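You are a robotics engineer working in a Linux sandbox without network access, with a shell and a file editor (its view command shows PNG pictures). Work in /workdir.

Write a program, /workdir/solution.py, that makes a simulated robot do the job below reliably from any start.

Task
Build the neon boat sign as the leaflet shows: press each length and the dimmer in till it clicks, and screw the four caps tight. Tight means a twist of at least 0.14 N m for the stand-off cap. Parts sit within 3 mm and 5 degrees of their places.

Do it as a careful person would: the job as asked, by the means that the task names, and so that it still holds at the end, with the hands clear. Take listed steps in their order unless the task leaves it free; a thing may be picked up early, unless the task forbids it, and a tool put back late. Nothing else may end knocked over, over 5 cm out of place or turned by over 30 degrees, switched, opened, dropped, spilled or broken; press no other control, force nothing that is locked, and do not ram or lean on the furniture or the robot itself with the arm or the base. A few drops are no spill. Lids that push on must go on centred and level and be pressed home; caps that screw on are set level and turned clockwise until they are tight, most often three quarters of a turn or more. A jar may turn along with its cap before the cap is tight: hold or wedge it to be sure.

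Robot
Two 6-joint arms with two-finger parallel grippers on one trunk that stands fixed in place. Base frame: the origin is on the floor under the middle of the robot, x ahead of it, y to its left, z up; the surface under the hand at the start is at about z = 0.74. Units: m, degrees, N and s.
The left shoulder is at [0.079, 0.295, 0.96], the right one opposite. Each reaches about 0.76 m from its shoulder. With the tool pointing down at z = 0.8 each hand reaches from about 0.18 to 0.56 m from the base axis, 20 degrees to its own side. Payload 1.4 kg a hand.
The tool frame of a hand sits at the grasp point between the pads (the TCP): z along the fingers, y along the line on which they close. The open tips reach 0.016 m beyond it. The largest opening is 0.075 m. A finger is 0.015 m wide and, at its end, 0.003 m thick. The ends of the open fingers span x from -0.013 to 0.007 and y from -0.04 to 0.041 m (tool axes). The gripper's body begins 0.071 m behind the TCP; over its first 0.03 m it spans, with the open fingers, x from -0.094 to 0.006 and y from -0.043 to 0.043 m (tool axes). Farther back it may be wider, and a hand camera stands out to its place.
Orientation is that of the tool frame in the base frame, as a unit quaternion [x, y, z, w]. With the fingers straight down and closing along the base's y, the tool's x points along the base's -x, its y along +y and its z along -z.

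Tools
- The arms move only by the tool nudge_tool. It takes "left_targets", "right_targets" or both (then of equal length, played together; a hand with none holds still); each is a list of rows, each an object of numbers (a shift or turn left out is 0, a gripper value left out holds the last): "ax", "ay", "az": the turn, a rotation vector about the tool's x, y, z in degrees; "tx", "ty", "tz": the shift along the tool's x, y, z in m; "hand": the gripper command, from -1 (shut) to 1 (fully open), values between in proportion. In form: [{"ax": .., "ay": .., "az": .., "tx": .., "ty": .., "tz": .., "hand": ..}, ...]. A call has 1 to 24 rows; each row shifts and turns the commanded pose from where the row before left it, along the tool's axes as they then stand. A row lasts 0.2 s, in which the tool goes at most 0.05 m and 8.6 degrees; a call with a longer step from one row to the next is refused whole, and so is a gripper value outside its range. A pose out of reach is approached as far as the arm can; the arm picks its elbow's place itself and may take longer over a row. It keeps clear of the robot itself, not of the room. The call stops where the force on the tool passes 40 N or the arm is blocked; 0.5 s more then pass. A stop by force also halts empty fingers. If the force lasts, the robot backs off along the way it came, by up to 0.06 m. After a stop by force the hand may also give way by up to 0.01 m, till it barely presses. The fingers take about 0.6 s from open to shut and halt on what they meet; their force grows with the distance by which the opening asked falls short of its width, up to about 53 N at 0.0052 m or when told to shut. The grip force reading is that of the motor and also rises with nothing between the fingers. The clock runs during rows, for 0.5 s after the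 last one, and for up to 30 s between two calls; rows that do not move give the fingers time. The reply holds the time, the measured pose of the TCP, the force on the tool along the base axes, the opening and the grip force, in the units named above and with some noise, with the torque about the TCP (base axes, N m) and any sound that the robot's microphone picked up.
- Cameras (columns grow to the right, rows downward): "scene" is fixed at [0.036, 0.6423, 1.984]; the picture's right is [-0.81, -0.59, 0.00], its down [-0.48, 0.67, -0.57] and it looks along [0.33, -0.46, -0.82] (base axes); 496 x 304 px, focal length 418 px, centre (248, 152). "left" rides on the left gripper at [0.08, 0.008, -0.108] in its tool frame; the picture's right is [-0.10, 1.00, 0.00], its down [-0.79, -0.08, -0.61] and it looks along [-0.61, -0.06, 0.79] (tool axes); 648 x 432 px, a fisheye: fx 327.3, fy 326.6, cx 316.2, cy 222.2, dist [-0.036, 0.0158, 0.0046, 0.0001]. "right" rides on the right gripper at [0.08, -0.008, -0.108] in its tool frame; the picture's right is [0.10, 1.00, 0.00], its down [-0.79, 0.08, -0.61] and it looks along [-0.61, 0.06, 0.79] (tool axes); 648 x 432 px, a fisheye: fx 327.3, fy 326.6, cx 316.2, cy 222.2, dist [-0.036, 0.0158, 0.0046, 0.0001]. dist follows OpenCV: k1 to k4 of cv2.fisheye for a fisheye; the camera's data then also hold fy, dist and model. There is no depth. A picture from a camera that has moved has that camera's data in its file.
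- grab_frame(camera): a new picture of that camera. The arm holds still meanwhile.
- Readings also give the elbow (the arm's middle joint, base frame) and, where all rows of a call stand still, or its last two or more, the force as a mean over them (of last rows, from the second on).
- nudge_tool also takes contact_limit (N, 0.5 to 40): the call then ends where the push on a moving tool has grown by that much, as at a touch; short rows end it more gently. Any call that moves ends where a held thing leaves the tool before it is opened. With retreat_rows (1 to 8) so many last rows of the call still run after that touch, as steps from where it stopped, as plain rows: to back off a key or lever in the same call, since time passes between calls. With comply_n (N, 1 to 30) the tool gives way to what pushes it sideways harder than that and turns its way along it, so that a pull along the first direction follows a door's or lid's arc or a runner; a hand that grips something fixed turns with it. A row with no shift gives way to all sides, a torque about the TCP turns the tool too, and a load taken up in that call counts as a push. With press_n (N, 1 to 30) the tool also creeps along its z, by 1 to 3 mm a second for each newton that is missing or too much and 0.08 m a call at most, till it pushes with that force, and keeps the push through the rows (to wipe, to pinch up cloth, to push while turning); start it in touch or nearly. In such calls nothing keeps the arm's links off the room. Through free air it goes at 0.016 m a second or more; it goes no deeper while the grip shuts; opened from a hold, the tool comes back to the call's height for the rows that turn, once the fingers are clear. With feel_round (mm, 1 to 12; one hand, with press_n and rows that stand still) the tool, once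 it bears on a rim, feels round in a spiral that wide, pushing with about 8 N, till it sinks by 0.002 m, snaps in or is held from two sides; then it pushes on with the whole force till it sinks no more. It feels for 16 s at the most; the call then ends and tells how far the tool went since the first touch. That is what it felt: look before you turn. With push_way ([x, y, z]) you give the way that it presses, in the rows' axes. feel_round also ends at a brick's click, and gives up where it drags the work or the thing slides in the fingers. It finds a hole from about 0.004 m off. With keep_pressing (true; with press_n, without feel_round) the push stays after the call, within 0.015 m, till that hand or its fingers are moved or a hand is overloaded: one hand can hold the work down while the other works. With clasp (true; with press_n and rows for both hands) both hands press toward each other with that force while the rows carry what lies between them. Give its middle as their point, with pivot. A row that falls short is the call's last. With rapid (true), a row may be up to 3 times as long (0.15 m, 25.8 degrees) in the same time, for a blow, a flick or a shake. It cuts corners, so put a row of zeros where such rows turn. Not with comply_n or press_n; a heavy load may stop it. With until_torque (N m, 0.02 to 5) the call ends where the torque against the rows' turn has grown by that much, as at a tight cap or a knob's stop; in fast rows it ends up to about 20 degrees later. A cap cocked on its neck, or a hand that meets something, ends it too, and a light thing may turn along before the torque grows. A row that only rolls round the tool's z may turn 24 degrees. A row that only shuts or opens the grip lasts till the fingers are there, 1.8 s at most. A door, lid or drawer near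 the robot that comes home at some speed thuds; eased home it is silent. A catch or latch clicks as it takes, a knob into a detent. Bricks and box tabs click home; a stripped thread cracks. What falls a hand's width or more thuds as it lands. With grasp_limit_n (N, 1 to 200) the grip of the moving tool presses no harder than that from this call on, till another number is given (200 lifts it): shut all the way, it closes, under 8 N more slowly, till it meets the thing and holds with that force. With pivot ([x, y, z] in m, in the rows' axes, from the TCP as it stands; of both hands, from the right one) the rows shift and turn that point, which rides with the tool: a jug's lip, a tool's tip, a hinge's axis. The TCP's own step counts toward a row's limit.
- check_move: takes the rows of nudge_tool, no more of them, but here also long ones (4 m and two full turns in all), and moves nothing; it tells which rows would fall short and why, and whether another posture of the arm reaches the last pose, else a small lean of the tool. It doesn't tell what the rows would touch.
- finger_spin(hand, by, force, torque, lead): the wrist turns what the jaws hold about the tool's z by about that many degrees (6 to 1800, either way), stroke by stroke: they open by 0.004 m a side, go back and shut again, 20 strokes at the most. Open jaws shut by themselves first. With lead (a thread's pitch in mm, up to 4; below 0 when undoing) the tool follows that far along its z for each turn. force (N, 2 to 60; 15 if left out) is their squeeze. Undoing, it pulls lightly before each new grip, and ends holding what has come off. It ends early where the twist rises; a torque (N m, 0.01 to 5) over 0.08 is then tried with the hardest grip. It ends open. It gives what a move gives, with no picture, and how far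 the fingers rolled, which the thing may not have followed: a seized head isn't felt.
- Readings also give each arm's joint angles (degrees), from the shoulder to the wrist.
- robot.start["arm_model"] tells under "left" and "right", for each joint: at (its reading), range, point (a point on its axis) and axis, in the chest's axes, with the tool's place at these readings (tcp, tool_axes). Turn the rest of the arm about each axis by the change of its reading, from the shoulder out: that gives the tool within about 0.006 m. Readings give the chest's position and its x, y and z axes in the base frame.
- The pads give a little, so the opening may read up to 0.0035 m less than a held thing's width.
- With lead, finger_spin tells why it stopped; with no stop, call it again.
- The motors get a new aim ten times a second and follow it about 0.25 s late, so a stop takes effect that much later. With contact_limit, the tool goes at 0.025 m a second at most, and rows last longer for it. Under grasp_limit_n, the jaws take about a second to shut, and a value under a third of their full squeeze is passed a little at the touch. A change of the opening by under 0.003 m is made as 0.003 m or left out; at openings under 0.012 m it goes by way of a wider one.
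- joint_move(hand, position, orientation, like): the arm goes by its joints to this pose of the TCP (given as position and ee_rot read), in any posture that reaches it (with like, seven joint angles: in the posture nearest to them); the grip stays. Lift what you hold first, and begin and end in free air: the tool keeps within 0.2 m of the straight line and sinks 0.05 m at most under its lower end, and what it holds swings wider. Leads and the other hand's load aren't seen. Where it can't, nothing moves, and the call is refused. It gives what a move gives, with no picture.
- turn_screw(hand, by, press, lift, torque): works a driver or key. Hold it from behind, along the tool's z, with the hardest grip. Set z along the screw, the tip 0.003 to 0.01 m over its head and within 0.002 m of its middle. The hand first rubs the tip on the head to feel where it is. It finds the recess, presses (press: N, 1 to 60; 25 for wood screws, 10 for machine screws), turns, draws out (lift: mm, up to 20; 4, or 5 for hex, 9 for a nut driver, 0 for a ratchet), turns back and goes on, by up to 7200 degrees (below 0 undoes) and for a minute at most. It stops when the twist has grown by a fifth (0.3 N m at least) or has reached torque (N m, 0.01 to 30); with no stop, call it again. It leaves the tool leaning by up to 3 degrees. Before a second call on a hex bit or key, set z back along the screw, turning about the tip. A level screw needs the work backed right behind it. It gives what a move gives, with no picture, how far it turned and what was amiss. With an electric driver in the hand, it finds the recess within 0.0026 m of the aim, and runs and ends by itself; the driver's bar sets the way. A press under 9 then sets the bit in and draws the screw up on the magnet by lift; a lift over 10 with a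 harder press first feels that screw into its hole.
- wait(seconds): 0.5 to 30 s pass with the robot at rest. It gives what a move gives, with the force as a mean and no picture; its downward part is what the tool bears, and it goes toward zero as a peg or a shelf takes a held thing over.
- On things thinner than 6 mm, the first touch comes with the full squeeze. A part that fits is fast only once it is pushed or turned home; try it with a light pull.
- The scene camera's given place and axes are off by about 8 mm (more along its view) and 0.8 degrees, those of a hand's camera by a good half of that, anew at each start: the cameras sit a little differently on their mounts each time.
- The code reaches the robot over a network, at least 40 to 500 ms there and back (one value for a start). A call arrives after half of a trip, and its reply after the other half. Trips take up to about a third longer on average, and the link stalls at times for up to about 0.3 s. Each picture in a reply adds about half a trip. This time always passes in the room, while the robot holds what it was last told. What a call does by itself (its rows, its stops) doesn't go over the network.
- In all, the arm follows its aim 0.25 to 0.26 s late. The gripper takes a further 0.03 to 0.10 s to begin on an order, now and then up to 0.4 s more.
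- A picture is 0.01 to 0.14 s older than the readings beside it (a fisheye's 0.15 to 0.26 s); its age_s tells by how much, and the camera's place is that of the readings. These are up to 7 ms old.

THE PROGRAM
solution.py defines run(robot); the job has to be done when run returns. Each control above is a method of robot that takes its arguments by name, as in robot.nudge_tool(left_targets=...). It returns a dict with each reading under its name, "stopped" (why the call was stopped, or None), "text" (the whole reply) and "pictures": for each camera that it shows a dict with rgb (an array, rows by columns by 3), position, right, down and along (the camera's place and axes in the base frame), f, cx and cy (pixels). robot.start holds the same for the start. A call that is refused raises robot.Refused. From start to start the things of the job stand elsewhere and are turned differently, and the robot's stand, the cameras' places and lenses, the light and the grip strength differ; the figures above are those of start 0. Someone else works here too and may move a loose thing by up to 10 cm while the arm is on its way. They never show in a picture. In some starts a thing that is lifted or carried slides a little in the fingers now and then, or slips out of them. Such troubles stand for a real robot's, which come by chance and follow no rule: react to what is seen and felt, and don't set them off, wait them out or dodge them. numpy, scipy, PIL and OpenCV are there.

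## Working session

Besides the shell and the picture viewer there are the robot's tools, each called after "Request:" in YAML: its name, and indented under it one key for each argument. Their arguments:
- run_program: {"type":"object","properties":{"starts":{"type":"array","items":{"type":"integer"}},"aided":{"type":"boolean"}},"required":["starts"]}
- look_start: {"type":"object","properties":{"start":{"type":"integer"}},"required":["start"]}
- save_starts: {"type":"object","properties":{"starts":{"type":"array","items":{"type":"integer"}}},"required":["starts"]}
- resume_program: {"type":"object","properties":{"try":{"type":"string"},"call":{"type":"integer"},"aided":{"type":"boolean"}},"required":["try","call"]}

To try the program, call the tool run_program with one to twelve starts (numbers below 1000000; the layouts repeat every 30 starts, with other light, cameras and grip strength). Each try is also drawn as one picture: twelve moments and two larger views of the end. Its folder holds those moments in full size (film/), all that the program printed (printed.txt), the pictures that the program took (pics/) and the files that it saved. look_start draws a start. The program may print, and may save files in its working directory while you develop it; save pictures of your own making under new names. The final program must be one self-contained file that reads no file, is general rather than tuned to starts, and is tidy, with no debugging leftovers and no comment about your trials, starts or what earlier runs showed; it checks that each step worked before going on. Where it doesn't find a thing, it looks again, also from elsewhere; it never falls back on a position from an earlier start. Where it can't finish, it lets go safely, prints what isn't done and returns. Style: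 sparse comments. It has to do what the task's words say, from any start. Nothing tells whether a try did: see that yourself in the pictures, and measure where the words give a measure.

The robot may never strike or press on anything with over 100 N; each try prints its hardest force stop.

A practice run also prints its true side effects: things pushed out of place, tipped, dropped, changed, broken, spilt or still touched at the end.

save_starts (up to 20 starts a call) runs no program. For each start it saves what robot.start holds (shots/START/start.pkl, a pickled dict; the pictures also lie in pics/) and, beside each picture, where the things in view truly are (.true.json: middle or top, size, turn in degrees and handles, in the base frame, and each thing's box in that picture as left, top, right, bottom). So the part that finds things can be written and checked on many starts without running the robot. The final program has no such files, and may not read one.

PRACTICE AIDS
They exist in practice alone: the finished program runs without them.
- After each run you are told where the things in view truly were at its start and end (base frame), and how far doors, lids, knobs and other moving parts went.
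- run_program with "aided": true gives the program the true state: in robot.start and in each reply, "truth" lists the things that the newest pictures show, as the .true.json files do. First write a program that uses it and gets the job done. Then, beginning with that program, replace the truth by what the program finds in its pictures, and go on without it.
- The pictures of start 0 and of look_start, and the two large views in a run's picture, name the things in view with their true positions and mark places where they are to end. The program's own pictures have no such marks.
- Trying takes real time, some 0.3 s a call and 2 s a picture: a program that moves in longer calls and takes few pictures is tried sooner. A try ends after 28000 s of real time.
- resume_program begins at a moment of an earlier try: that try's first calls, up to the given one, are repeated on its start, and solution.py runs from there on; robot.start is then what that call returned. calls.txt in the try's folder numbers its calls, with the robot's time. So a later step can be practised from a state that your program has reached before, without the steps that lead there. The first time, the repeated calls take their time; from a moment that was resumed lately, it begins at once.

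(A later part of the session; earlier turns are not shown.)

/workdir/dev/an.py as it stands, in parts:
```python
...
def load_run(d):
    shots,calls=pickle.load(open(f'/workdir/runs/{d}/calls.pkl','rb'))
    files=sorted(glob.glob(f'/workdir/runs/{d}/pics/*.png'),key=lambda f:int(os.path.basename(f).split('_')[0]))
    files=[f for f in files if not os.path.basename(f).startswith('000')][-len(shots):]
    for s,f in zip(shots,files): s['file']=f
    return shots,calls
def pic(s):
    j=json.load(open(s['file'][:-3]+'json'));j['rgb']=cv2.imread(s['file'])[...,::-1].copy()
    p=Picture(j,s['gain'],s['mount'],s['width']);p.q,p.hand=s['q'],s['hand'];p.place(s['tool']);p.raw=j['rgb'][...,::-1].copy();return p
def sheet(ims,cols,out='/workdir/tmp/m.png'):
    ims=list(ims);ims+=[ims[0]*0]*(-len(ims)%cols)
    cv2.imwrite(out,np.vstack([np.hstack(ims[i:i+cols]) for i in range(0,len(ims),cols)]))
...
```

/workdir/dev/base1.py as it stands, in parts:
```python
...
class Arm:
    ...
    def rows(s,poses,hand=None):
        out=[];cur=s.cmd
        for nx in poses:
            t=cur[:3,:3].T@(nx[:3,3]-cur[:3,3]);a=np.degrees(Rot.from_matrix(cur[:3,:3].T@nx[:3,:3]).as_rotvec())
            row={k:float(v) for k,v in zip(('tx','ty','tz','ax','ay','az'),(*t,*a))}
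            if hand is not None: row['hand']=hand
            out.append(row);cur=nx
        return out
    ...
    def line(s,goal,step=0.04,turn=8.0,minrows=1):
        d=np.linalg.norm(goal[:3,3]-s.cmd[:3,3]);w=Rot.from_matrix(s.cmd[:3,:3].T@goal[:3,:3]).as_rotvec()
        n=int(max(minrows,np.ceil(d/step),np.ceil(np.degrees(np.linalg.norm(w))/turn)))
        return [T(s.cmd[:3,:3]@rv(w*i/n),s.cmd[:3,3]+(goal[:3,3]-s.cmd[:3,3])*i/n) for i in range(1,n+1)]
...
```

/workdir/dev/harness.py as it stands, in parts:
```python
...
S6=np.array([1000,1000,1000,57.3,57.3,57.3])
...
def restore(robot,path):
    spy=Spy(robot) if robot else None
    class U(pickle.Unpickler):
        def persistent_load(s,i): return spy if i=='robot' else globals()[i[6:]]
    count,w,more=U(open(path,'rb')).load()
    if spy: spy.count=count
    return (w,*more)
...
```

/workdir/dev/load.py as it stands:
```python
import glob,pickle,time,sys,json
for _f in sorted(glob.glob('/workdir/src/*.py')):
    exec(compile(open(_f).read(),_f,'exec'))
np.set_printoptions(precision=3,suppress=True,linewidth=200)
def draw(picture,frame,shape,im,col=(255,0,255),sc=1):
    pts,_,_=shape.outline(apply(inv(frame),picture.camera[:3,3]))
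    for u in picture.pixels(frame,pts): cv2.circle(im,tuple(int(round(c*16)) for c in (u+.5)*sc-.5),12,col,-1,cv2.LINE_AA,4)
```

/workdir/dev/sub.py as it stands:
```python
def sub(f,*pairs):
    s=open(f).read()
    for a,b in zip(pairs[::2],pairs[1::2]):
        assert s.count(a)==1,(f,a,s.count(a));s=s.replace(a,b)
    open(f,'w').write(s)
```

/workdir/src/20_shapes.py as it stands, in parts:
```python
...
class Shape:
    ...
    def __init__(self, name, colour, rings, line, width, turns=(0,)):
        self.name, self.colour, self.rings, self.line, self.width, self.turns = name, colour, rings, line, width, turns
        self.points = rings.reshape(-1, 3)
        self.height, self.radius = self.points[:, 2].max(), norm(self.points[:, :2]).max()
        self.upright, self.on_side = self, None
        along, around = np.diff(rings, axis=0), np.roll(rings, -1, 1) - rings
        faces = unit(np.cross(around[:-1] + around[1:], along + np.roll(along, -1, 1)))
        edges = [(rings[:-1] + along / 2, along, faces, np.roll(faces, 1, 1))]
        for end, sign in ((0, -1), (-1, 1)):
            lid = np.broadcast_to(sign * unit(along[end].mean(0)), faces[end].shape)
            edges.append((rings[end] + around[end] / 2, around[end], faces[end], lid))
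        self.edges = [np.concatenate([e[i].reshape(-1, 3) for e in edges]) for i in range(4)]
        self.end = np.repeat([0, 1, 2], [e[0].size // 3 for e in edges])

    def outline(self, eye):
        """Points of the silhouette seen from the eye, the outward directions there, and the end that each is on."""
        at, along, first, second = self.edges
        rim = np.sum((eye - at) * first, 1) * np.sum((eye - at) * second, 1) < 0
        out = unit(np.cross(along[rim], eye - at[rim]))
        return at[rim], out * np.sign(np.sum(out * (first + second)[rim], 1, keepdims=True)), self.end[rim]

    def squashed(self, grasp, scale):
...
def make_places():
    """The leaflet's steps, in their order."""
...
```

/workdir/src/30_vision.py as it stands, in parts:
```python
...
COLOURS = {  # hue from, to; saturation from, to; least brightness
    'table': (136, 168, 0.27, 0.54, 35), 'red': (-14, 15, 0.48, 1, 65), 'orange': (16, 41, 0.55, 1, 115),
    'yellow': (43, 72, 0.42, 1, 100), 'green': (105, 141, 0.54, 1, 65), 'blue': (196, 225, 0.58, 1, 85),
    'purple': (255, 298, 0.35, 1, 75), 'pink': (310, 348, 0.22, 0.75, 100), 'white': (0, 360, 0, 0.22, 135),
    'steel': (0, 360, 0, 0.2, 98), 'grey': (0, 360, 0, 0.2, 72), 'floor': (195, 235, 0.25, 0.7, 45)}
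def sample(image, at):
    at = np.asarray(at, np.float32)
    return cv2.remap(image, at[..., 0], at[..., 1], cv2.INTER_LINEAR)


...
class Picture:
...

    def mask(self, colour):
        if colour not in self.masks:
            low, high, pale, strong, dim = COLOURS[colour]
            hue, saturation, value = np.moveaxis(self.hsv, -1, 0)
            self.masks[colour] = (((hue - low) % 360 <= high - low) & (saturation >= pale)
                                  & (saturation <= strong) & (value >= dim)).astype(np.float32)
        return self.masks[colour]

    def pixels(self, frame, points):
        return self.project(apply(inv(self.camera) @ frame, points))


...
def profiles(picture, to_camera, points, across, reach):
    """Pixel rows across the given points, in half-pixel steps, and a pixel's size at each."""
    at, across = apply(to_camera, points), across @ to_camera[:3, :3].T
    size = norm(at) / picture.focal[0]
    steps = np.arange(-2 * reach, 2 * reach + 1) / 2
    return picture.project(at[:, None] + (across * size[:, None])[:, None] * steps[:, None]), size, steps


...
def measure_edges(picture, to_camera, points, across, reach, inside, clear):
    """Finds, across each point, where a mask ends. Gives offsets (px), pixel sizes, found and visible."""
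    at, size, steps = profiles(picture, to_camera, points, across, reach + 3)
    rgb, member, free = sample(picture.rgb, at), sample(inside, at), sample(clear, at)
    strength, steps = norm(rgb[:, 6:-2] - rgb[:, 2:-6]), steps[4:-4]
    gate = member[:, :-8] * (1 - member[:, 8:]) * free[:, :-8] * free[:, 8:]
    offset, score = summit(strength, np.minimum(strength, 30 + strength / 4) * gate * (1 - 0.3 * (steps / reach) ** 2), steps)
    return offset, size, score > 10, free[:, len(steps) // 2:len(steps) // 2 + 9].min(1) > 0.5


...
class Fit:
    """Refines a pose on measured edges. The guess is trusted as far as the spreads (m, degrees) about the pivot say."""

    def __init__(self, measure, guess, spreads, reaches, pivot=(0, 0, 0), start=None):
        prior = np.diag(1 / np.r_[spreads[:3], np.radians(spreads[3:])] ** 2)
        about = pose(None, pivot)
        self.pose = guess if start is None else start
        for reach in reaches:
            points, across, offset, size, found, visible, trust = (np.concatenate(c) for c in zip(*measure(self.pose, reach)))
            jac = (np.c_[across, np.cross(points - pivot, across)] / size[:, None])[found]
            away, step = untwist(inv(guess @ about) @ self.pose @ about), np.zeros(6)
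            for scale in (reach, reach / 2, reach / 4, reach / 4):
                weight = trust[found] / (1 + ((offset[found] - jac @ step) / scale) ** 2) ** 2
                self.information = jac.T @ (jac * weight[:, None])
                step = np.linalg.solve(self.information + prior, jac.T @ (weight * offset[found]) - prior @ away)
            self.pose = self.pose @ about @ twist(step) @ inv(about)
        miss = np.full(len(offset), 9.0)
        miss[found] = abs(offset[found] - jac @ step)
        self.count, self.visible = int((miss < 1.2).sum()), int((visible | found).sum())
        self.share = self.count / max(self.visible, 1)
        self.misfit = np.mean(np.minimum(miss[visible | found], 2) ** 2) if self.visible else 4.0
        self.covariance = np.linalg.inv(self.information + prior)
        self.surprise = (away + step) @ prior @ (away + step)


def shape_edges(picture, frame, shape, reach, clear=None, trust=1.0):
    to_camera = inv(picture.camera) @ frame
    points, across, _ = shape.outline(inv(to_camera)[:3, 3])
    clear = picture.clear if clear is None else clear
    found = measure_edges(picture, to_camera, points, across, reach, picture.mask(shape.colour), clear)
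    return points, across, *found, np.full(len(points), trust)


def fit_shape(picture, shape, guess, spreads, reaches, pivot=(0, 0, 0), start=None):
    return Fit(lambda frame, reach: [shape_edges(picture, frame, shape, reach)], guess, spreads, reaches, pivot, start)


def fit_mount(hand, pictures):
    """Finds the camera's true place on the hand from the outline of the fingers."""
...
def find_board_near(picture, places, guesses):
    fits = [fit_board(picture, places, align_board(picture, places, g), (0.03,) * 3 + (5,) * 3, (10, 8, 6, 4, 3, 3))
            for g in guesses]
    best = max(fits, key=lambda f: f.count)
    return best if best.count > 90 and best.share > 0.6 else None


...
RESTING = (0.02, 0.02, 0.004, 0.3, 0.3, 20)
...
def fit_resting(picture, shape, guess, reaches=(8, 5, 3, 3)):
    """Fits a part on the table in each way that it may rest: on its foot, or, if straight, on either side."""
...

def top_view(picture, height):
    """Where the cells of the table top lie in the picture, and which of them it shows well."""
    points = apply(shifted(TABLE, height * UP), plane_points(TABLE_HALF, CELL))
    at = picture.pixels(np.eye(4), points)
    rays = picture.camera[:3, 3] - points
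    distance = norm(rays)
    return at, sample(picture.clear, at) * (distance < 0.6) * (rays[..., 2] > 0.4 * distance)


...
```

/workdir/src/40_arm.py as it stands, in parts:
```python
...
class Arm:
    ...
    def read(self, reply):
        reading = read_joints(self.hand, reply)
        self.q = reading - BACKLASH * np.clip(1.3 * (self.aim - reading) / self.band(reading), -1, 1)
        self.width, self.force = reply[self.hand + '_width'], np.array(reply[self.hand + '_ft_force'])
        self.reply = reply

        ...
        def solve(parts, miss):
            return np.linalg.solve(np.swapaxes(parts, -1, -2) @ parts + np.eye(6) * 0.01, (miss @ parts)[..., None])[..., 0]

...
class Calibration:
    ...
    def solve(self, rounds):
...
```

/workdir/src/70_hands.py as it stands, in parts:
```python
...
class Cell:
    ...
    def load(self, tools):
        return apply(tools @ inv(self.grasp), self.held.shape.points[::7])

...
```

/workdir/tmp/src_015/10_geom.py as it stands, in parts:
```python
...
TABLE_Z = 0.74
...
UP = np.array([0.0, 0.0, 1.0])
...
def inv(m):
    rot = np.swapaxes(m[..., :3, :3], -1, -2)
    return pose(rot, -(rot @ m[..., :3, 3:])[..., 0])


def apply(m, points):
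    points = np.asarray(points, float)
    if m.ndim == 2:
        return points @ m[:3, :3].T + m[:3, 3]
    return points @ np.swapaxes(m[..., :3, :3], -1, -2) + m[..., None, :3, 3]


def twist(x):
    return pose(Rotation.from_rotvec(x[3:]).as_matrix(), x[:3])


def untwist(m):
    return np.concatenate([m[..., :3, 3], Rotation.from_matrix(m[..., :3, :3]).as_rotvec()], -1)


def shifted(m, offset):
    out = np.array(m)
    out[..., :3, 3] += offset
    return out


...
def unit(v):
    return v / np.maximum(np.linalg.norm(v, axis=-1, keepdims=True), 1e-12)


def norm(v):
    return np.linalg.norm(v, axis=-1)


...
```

```bash
cd /workdir; sed 's/np.float64(\([^)]*\))/\1/g' runs/016_start3/log.txt | sed -n '/MOVE jib/,/MOVE mainsail/p' | grep -v "board\|push" | cut -c1-210 | head -50; sed 's/np.float64(\([^)]*\))/\1/g' runs/016_start0/log.txt | sed -n '/MOVE mast/,$p' | grep -v "board\|push" | cut -c1-210 | head -24
```

```text
MOVE jib left cost 3.7 seat None from [0.61 0.08] hold [ 16.68 -44.    17.8 ] tilt 47 t 159.4 call 90
  spot 36 jib 79 0.83 sd 0.9 [66.2] [-0.2  -0.93  0.12 -0.02  0.08 -0.73]
  close 56 0.66 [-1.67 -0.11 -0.22 -0.16  0.1  -0.24] open 0.033 z -0.1
  grip miss [ 1.5  -0.68  0.23  2.02 -0.05  1.26]
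  hold 38 w 7.0 55 0.82 doubt 225 195 [-2.52  1.18  2.02  1.85 -0.71  2.26]
  SLID [-2.33  1.08  1.7   0.69 -1.99  2.55]
  hold 39 w 10.8 47 0.76 doubt 259 195 [ 4.64 -1.52 -2.07 -2.07  0.63 -3.63]
  SLID [ 3.49 -1.48 -2.08 -0.09  3.77 -4.23]
  hold 40 w 11.1 51 0.82 doubt 196 217 [-0.22  0.11 -0.11 -0.04  0.17  0.26]
  hover miss [ 0.06  1.91 -0.17 -5.07 -0.81 -0.15] worst 2.5
  down miss [ 0.33  1.96 -7.06 -5.13 -0.84 -0.08] F [-4.6  4.2  4.4]
  hold 41 w 11.1 47 0.75 doubt 271 432 [-0.33  0.09  0.01  0.07 -0.12  0.38]
  off [-0.78 -0.25 -0.65 -0.17 -0.28 -0.26 -0.32 -0.37  5.17  6.6   6.3   8.42] [([0.447, -0.093, 0.784], -91.0, 3)]
  #116 nudge_tool: stopped in row 2 (left hand): the arm was blocked; the commanded pose is now the measured one
  PRESSED jib False
  hold 42 w 11.1 50 0.79 doubt 207 383 [-0.22  0.12 -0.12 -0.03  0.05  0.33]
  hover miss [-0.08  2.09 -1.31 -4.83 -0.61 -0.07] worst 2.4
  down miss [-0.55  1.07 -7.47 -4.88 -0.8  -0.11] F [-2.   2.8  3.9]
  hold 43 w 11.1 46 0.74 doubt 239 238 [-0.1   0.01 -0.07  0.01 -0.09  0.13]
  off [ 0.7   0.31  0.67  0.38 -0.69 -0.68 -0.63 -0.55  5.03  6.44  6.12  8.21] [([0.447, -0.094, 0.784], -91.0, 3)]
  #129 nudge_tool: stopped in row 2 (left hand): the arm was blocked; the commanded pose is now the measured one
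  PRESSED jib False
  hold 44 w 11.1 53 0.85 doubt 169 167 [-0.25  0.14 -0.07 -0.06 -0.11  0.25]
  hover miss [-0.43  1.98 -2.26 -4.33 -0.72  0.14] worst 2.2
  down miss [-0.49  1.66 -8.16 -4.46 -0.61  0.39] F [-1.1  2.1  5.2]
  hold 45 w 11.1 47 0.76 doubt 244 250 [-0.25  0.04 -0.01 -0.04 -0.23  0.17]
  off [ 1.63  0.86  1.52  0.92 -0.66 -0.64 -0.55 -0.43  6.11  7.42  7.11  9.03] [([0.447, -0.095, 0.785], -91.0, 3)]
  hold 46 w 11.1 50 0.79 doubt 223 385 [-0.35  0.13 -0.03  0.02  0.01  0.27]
  hover miss [-0.57  1.92 -1.37 -4.73 -0.65 -0.22] worst 2.4
  down miss [ 0.57  1.95 -7.37 -4.88 -0.82  0.03] F [-3.   1.6  3.3]
  hold 47 w 11.1 47 0.76 doubt 251 249 [-0.14  0.16 -0.06 -0.02 -0.17  0.17]
  off [-0.18 -0.09 -0.13 -0.02  0.02  0.03  0.03  0.04  4.97  6.46  6.07  8.2 ] [([0.447, -0.093, 0.784], -91.0, 3)]
  #149 nudge_tool: stopped in row 2 (left hand): the arm was blocked; the commanded pose is now the measured one
  PRESSED jib False
TROUBLE the jib does not go into its place
  hold 48 w 11.1 45 0.71 doubt 260 388 [ 0.25 -0.08 -1.2  -0.98 -0.13 -0.3 ]
  put miss [ 1.34 -1.04  0.7   1.1   0.28  0.38] F [-5.9  2.9  7.7]
checkpoint c158 call 158 t 262.4
MOVE jib right cost 1.4 seat None from [0.54 0.07] hold [-1.73  1.8  19.19] tilt 33 t 262.4 call 158
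  spot 49 jib 93 0.97 sd 0.6 [15.2] [ 2.5   1.1  -1.56 -0.05 -0.09  1.6 ]
  close 75 0.80 [-1.3  -1.24 -0.04  0.    0.06  0.04] open 0.033 z -1.6
  grip miss [10.59  4.    2.71 -0.68  0.61 -0.02]
  hold 51 w 7.0 21 0.40 doubt 532 187 [-0.45 -0.54 -2.    2.31  0.84 -1.66]
  SLID [ -8.24 -12.64   4.48   1.47   4.6   -1.22]
  hold 52 w 10.9 40 0.78 doubt 203 169 [ 0.23  1.43 -0.17 -0.46 -2.21  0.7 ]
  SLID [ 0.68  2.89 -5.   -4.86 -2.09  2.13]
  hold 53 w 11.1 43 0.74 doubt 244 249 [-0.24 -0.04 -0.12 -0.32  0.   -0.04]
  hover miss [ 3.81 -1.36  2.04  2.55 -0.22 -0.31] worst 5.8
  down miss [ 3.53 -2.36 -5.95  2.42 -0.02 -0.35] F [-0.4 -1.3  4.6]
  hold 54 w 11.1 39 0.75 doubt 218 344 [-0.42 -0.19 -0.12 -0.41  0.09  0.09]
MOVE mast left cost 0.8 seat None from [0.41 0.27] hold [10.08 -0.   19.56] tilt 24 t 447.2 call 260
  spot 79 mast 85 1.00 sd 0.9 [1.1, 136.9, 81.8] [ 1.58 -1.86  1.04  0.   -0.04 -0.19]
  close 85 1.00 [-0.15 -0.24 -0.4  -0.   -0.11  0.06] open 0.033 z 0.6
  grip miss [-0.8   0.72 -0.35 -0.32  0.51  0.  ]
  hold 81 w 10.5 41 1.00 doubt 14 10 [-0.54  0.23  1.88 -1.36 -0.12 -0.12]
  hold 82 w 10.9 36 0.88 doubt 92 123 [-0.62  0.48  0.78 -0.24 -0.88 -0.22]
  hold 83 w 10.9 33 0.82 doubt 122 111 [-0.6   0.38  0.92 -0.5  -0.88 -0.18]
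  hover miss [-0.19  0.34  0.05 -0.64  0.42  0.21] worst 0.7
  down miss [-0.1  -0.28 -4.84 -0.71  0.28  0.17] F [-6.4  3.3  3.7]
  hold 84 w 10.9 30 0.73 doubt 171 179 [ 0.04  0.37  0.74 -0.73 -0.27 -0.08]
  off [ 0.19  0.17  0.18  0.17 -0.77 -0.91 -0.79 -0.87  6.33  4.14  6.    4.75] [([0.545, 0.011, 0.782], 90.0, 2)]
  PRESSED mast False
  hold 85 w 10.9 31 0.82 doubt 122 103 [-1.04  0.35  1.82 -0.42  1.36 -0.13]
  hover miss [ 0.71  0.08  1.76 -2.2   0.   -0.  ] worst 1.1
  down miss [ 0.14 -0.25 -5.22 -2.25  0.07 -0.14] F [-7.7  4.2  2.1]
  hold 86 w 10.9 33 0.80 doubt 146 104 [-0.05  0.39  1.36 -1.68 -0.05 -0.41]
  SLID [-6.06  0.48  3.15  1.94  1.08 -0.22]
  off [-5.31 -5.31 -5.31 -5.31 -1.44 -1.07 -1.38 -1.18  7.41  7.67  7.45  7.6 ] [([0.545, 0.011, 0.782], 90.0, 2)]
  hold 87 w 10.9 31 0.79 doubt 136 120 [ 0.89 -0.04 -0.11 -0.02  0.43  0.03]
  hover miss [-0.21 -0.05 -0.97  2.16  0.68  0.07] worst 1.0
  down miss [-0.32  0.91 -8.26  2.28  0.87  0.24] F [-5.9  4.   4.4]
  hold 88 w 10.9 32 0.82 doubt 119 136 [ 0.24 -0.02  0.07 -0.06  0.05 -0.02]
  off [-1.37 -1.38 -1.37 -1.38  2.71  1.81  2.58  2.06 10.87  9.36 10.64  9.78] [([0.541, 0.008, 0.784], 90.0, 2)]
  hold 89 w 10.9 30 0.73 doubt 158 127 [ 2.02 -0.05 -0.22 -0.02  0.77  0.09]
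```

```bash
cd /workdir; cat > tmp/t4.py <<'E'
exec(open('/workdir/dev/an.py').read())
SH={p.shape.name:p for p in make_places()}
def show(p,sh,guess,spreads,reaches=(18,14,10,6,4,3,3),sc=3,half=105):
    f=fit_shape(p,sh,guess,spreads,reaches);pts,ac,off,size,found,vis,_=shape_edges(p,f.pose,sh,3)
    px=p.pixels(f.pose,pts);im=cv2.resize(p.raw,None,fx=sc,fy=sc,interpolation=cv2.INTER_CUBIC)
    for a,o,fo,v in zip(px,off,found,vis):
        c=(0,255,255) if fo and abs(o)<1.2 else (255,0,255) if fo else (0,0,255) if v else (128,128,128)
        cv2.circle(im,tuple(((a+.5)*sc).astype(int)),2,c,-1)
    u,v=((px.max(0)+px.min(0))/2).astype(int);u=np.clip(u,half,648-half);v=np.clip(v,half,432-half)
    print('%.2f'%f.share,f.count,untwist(inv(guess)@f.pose)*S6)
    return im[(v-half)*sc:(v+half)*sc,(u-half)*sc:(u+half)*sc][::-1,::-1]
if __name__=='__main__':
    ims=[];s3=load_run('016_start3')[0];s0=load_run('016_start0')[0]
    import itertools
    for s,n,name in ((s3,37,'jib'),(s3,41,'jib'),(s0,84,'mast'),(s0,88,'mast')):
        p=pic(s[n]);pl=SH[name]
        if n==37:
            w,=restore(None,'runs/016_start3/ck_c90.pkl');g=[t for t in w.bench.things if t.shape.name=='jib'][0].pose;sp=RESTING
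        else:
            w,=restore(None,'runs/016_start%d/ck_survey.pkl'%(3 if s is s3 else 0));B=find_board_near(p,w.bench.places,[w.bench.board]).pose;g=shifted(B@pl.seat,.006*UP);sp=(.004,.004,.003,3,3,3)
        ims.append(show(p,pl.shape,g,sp))
    sheet(ims,2)
E
python3 tmp/t4.py
```

```text
0.66 56 [-2.24 -0.78  0.09 -0.1   0.11 -0.73]Traceback (most recent call last):
  File "/workdir/tmp/t4.py", line 20, in <module>
    w,=restore(None,'runs/016_start%d/ck_survey.pkl'%(3 if s is s3 else 0));B=find_board_near(p,w.bench.places,[w.bench.board]).pose;g=shifted(B@pl.seat,.006*UP);sp=(.004,.004,.003,3,3,3)
                                                                              ^^^^^^^^^^^^^^^^^^^^^^^^^^^^^^^^^^^^^^^^^^^^^^^^^^^^^^
AttributeError: 'NoneType' object has no attribute 'pose'
```

View /workdir/tmp/m.png

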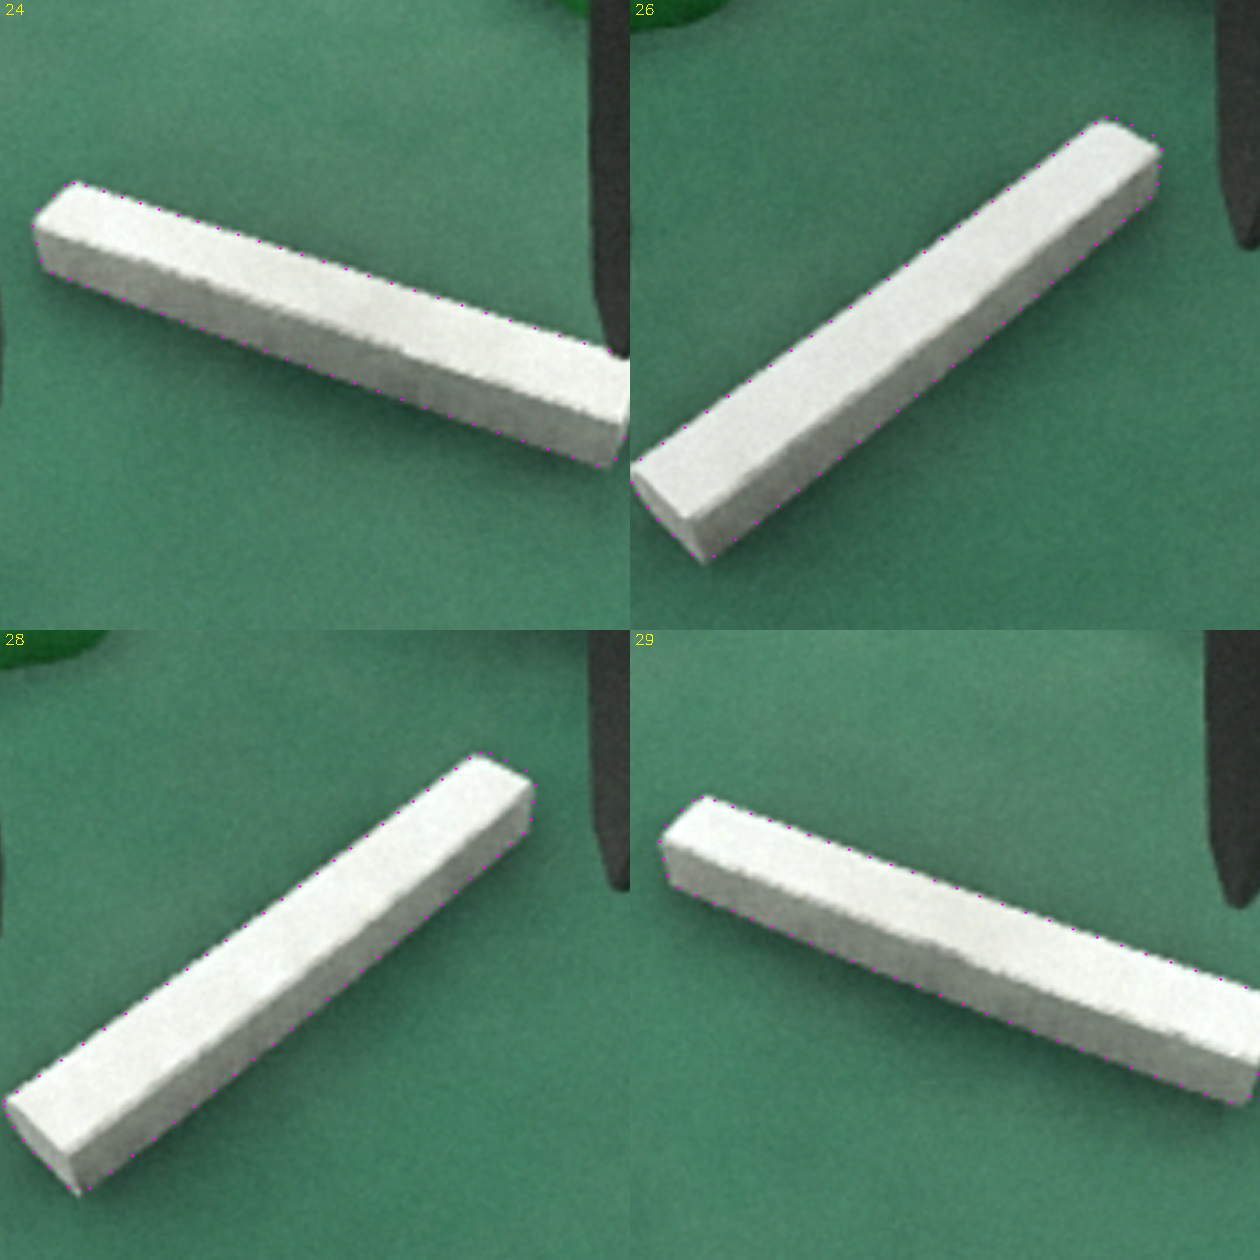

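```bash
cd /workdir; sed -i "s/B=find_board_near(p,w.bench.places,\[w.bench.board\]).pose/B=fit_board(p,w.bench.places,w.bench.board,(.004,.004,.003,1,1,1),(12,8,5,3,3)).pose/" tmp/t4.py; python3 tmp/t4.py
```

```text
0.66 56 [-2.24 -0.78  0.09 -0.1   0.11 -0.73]
0.63 45 [ 0.3  -0.61  2.07 -1.81  3.22  0.63]
0.74 32 [ 0.    0.9   0.26  0.23 -0.88 -0.08]
0.84 32 [ 2.44 -2.29  1.87  0.21  0.03 -0.55]
```

View /workdir/tmp/m.png

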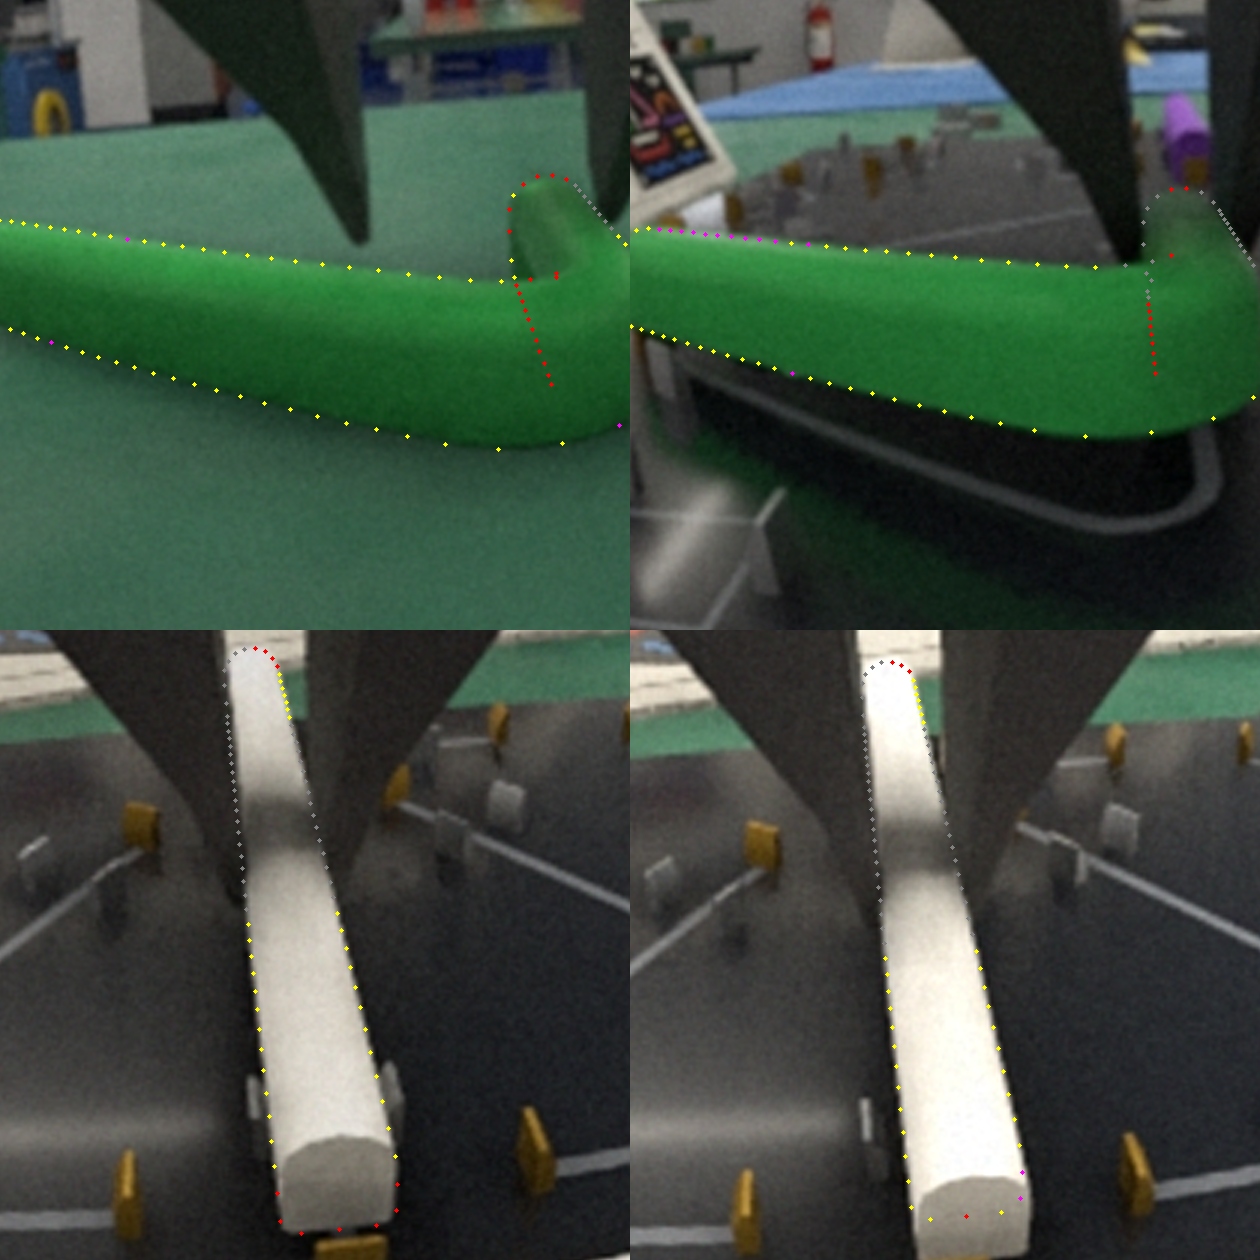

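```bash
cd /workdir; cp -r src tmp/src_016; cat > tmp/e1.py <<'E'
exec(open('/workdir/dev/sub.py').read())
sub('src/20_shapes.py','''        out = unit(np.cross(along[rim], eye - at[rim]))
        return at[rim], out * np.sign(np.sum(out * (first + second)[rim], 1, keepdims=True)), self.end[rim]
''','''        at, out = at[rim], unit(np.cross(along[rim], eye - at[rim]))
        out *= np.sign(np.sum(out * (first + second)[rim], 1, keepdims=True))
        core = self.core - eye
        free = np.all(norm(core) ** 2 - (unit(at + 0.0015 * out - eye) @ core.T) ** 2 > 0.006 ** 2, 1)
        return at[free], out[free], self.end[rim][free]
''','''        self.upright, self.on_side = self, None
''','''        self.upright, self.on_side, self.core = self, None, rings[2:-2].mean(1)
''')
sub('src/30_vision.py','''    def mask(self, colour):
        if colour not in self.masks:
            low, high, pale, strong, dim = COLOURS[colour]
            hue, saturation, value = np.moveaxis(self.hsv, -1, 0)
            self.masks[colour] = (((hue - low) % 360 <= high - low) & (saturation >= pale)
                                  & (saturation <= strong) & (value >= dim)).astype(np.float32)
        return self.masks[colour]
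''','''    def mask(self, colour, shade=0.0):
        """One where the picture has this colour, and the given value where it has it in shade."""
        if (colour, shade) not in self.masks:
            low, high, pale, strong, dim = COLOURS[colour]
            hue, saturation, value = np.moveaxis(self.hsv, -1, 0)
            tinted = ((hue - low) % 360 <= high - low) & (saturation >= pale) & (saturation <= strong)
            self.masks[colour, shade] = np.float32(tinted * np.maximum(value >= dim, shade * (value >= 0.56 * dim)))
        return self.masks[colour, shade]
''',"gate = member[:, :-8] * (1 - member[:, 8:]) * free","gate = (member[:, :-8] - member[:, 8:]).clip(0) * free",
'''    """Refines a pose on measured edges. The guess is trusted as far as the spreads (m, degrees) about the pivot say."""

    def __init__(self, measure, guess, spreads, reaches, pivot=(0, 0, 0), start=None):
        prior = np.diag(1 / np.r_[spreads[:3], np.radians(spreads[3:])] ** 2)
''','''    """Refines a pose on measured edges. The guess is trusted as far as the spreads (m, degrees) about the pivot say.
    Glare may move all edges outward alike, by about the swell (px)."""

    def __init__(self, measure, guess, spreads, reaches, pivot=(0, 0, 0), start=None, swell=0.001):
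        prior = np.diag(1 / np.r_[spreads[:3], np.radians(spreads[3:]), swell] ** 2)
''',"jac = (np.c_[across, np.cross(points - pivot, across)] / size[:, None])[found]","jac = (np.c_[across, np.cross(points - pivot, across), size] / size[:, None])[found]",
"away, step = untwist(inv(guess @ about) @ self.pose @ about), np.zeros(6)","away, step = np.r_[untwist(inv(guess @ about) @ self.pose @ about), 0], np.zeros(7)",
'''                self.information = jac.T @ (jac * weight[:, None])
                step = np.linalg.solve(self.information + prior, jac.T''','''                information = jac.T @ (jac * weight[:, None])
                step = np.linalg.solve(information + prior, jac.T''',
"twist(step) @ inv(about)","twist(step[:6]) @ inv(about)",
"        self.covariance = np.linalg.inv(self.information + prior)\n","        self.information, self.covariance = information[:6, :6], np.linalg.inv(information + prior)[:6, :6]\n        self.swell=step[6] #dbg\n",
"    found = measure_edges(picture, to_camera, points, across, reach, picture.mask(shape.colour), clear)\n",
"    shade = 0.0 if shape.name == 'cap' else 0.7 if frame[2, 3] < TABLE_Z + 0.012 else 0.45\n    found = measure_edges(picture, to_camera, points, across, reach, picture.mask(shape.colour, shade), clear)\n",
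"guess, spreads, reaches, pivot, start)\n\n\ndef fit_mount","guess, spreads, reaches, pivot, start, 0.5)\n\n\ndef fit_mount",
'''def top_view(''','''def shows_crease(picture, shape, frame):
    """Whether a length on its side has the sharp edge of its foot where this pose puts it."""
    to_camera, edge = inv(picture.camera) @ frame, shape.line[1:-1] + (0, 0.0075, 0.012)
    across = unit(np.cross(inv(to_camera)[:3, 3] - edge, (1, 0, 0)))
    light = np.median(sample(picture.rgb.sum(-1), profiles(picture, to_camera, edge, across, 3)[0]), 0)
    log('  crease %.2f'%np.log(light[:-6] / light[6:]).max()) #dbg
    return (light[:-6] / light[6:]).max() > 1.25


def top_view(''')
E
python3 tmp/e1.py; python3 tmp/t4.py; cat > tmp/t3.py <<'E'
exec(open('/workdir/dev/an.py').read())
SH={p.shape.name:p.shape for p in make_places()}
data=pickle.load(open('tmp/lying.pkl','rb'));R={};rows=[];out=[]
log=lambda s:out.append(s)
for d,n,name,P in data:
    if d not in R: R[d]=load_run(d)[0]
    p=pic(R[d][n]);sh=SH[name].on_side
    ways=fit_resting(p,sh,shifted(P,(.003,-.003,0)),(16,10,6,4,3))
    eye=apply(inv(P),p.camera[:3,3]);ang=np.degrees(np.arctan2(eye[1],eye[2]))
    f=ways[1 if ang>0 else 2][1];shows_crease(p,sh,f.pose)
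    rows.append((int(abs(ang)),int(ang>0),out[-1][-4:],'%.2f'%f.share,'%.1f'%f.swell,int(ways[0][1].misfit*ways[0][1].visible-min(w[1].misfit*w[1].visible for w in ways[1:]))))
for k in (0,1): print([r[:1]+r[2:] for r in sorted(rows) if r[1]==k])
E
python3 tmp/t3.py | tr -d "'"
```

```text
0.88 63 [ 0.04 -1.26 -0.94 -0.12  0.09 -0.72]
0.79 48 [-0.31 -0.6   2.24 -1.77  3.41  0.55]
0.90 38 [ 0.44  0.86  0.12  0.22 -0.96 -0.1 ]
0.93 38 [-1.84 -2.25  0.29  1.54 -0.94 -0.36]
[(1, 0.85, 0.97, 0.7, 42), (3, 0.18, 0.85, 0.4, 78), (3, 0.66, 0.94, 0.2, 34), (3, 0.87, 0.91, 0.9, 46), (4, 0.71, 0.93, 1.3, 151), (4, 0.84, 0.96, 0.9, 58), (4, 0.94, 0.93, 0.8, 43), (5, 0.16, 0.85, 0.5, 74), (5, 0.73, 0.94, 0.9, 52), (6, 0.20, 0.88, 0.5, 76), (6, 0.79, 1.00, 0.5, 64), (7, 0.06, 0.76, 0.1, 48), (7, 0.16, 0.88, 0.5, 72), (11, 0.14, 0.91, 1.2, 136), (12, 0.18, 0.96, 0.8, 44), (15, 0.17, 0.94, 0.4, 51), (17, 0.13, 0.82, 0.5, 68), (23, 0.19, 0.91, 0.3, 28), (25, 0.12, 0.92, 0.4, 26), (26, 0.08, 0.93, 0.8, 28), (33, 0.15, 0.95, 0.2, 33), (34, 0.15, 0.96, 0.1, 20), (34, 0.16, 0.94, 0.1, 21), (34, 0.16, 0.96, 0.1, 25), (36, 0.07, 0.91, 0.4, 28), (44, 0.04, 0.94, 0.0, 26), (49, 0.09, 0.93, -0.7, 22), (64, 0.04, 0.87, -0.3, 17)]
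[(0, 0.05, 1.00, 0.2, 40), (1, 1.08, 1.00, 0.7, 43), (2, 1.14, 0.79, -0.1, 23), (3, 0.11, 1.00, 0.2, 43), (3, 0.45, 1.00, 0.3, 66), (4, 0.60, 1.00, 0.4, 32), (4, 1.01, 1.00, 0.6, 46), (6, 0.82, 1.00, 0.6, 46), (8, 0.36, 0.97, 0.1, 51), (8, 0.67, 1.00, 0.2, 33), (14, 0.38, 0.95, 0.8, 72), (14, 0.38, 0.95, 0.9, 88), (15, 0.39, 0.97, -0.5, 18), (15, 0.50, 0.93, 0.6, 48), (16, 0.49, 0.97, 0.6, 26), (19, 0.47, 0.96, 0.4, 59), (20, 0.63, 0.98, 0.4, 37), (22, 0.58, 0.97, 0.3, 19), (24, 0.35, 1.00, 0.1, 26), (24, 0.51, 0.98, 0.5, 28), (24, 0.52, 1.00, 0.5, 32), (31, 0.50, 1.00, 0.4, 22), (32, 0.27, 0.94, -0.0, 18), (32, 0.45, 1.00, 0.5, 24), (32, 0.48, 1.00, 0.5, 26), (33, 0.44, 1.00, 0.5, 27), (33, 0.47, 1.00, 0.4, 30), (33, 0.65, 0.93, 0.3, -2), (34, 0.51, 1.00, 0.3, 26), (37, 0.43, 1.00, 0.4, 17), (37, 0.47, 1.00, 0.3, 28), (38, 0.42, 1.00, 0.3, 17), (39, 0.43, 1.00, 0.3, 18), (39, 0.52, 1.00, 0.2, 24), (39, 0.59, 1.00, 0.2, 25), (41, 0.44, 0.98, 0.3, 16), (42, 0.49, 1.00, 0.2, 23), (42, 0.49, 1.00, 0.2, 25), (42, 0.56, 1.00, 0.2, 8), (43, 0.55, 0.97, 0.2, 19), (50, 0.52, 1.00, 0.2, 13), (50, 0.70, 1.00, 0.1, 15), (54, 0.48, 1.00, 0.2, 5), (56, 0.41, 1.00, 0.1, 24), (56, 0.51, 0.97, -0.0, 9), (61, 0.53, 0.94, -0.1, 3), (63, 0.61, 0.99, 0.1, 20)]
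```

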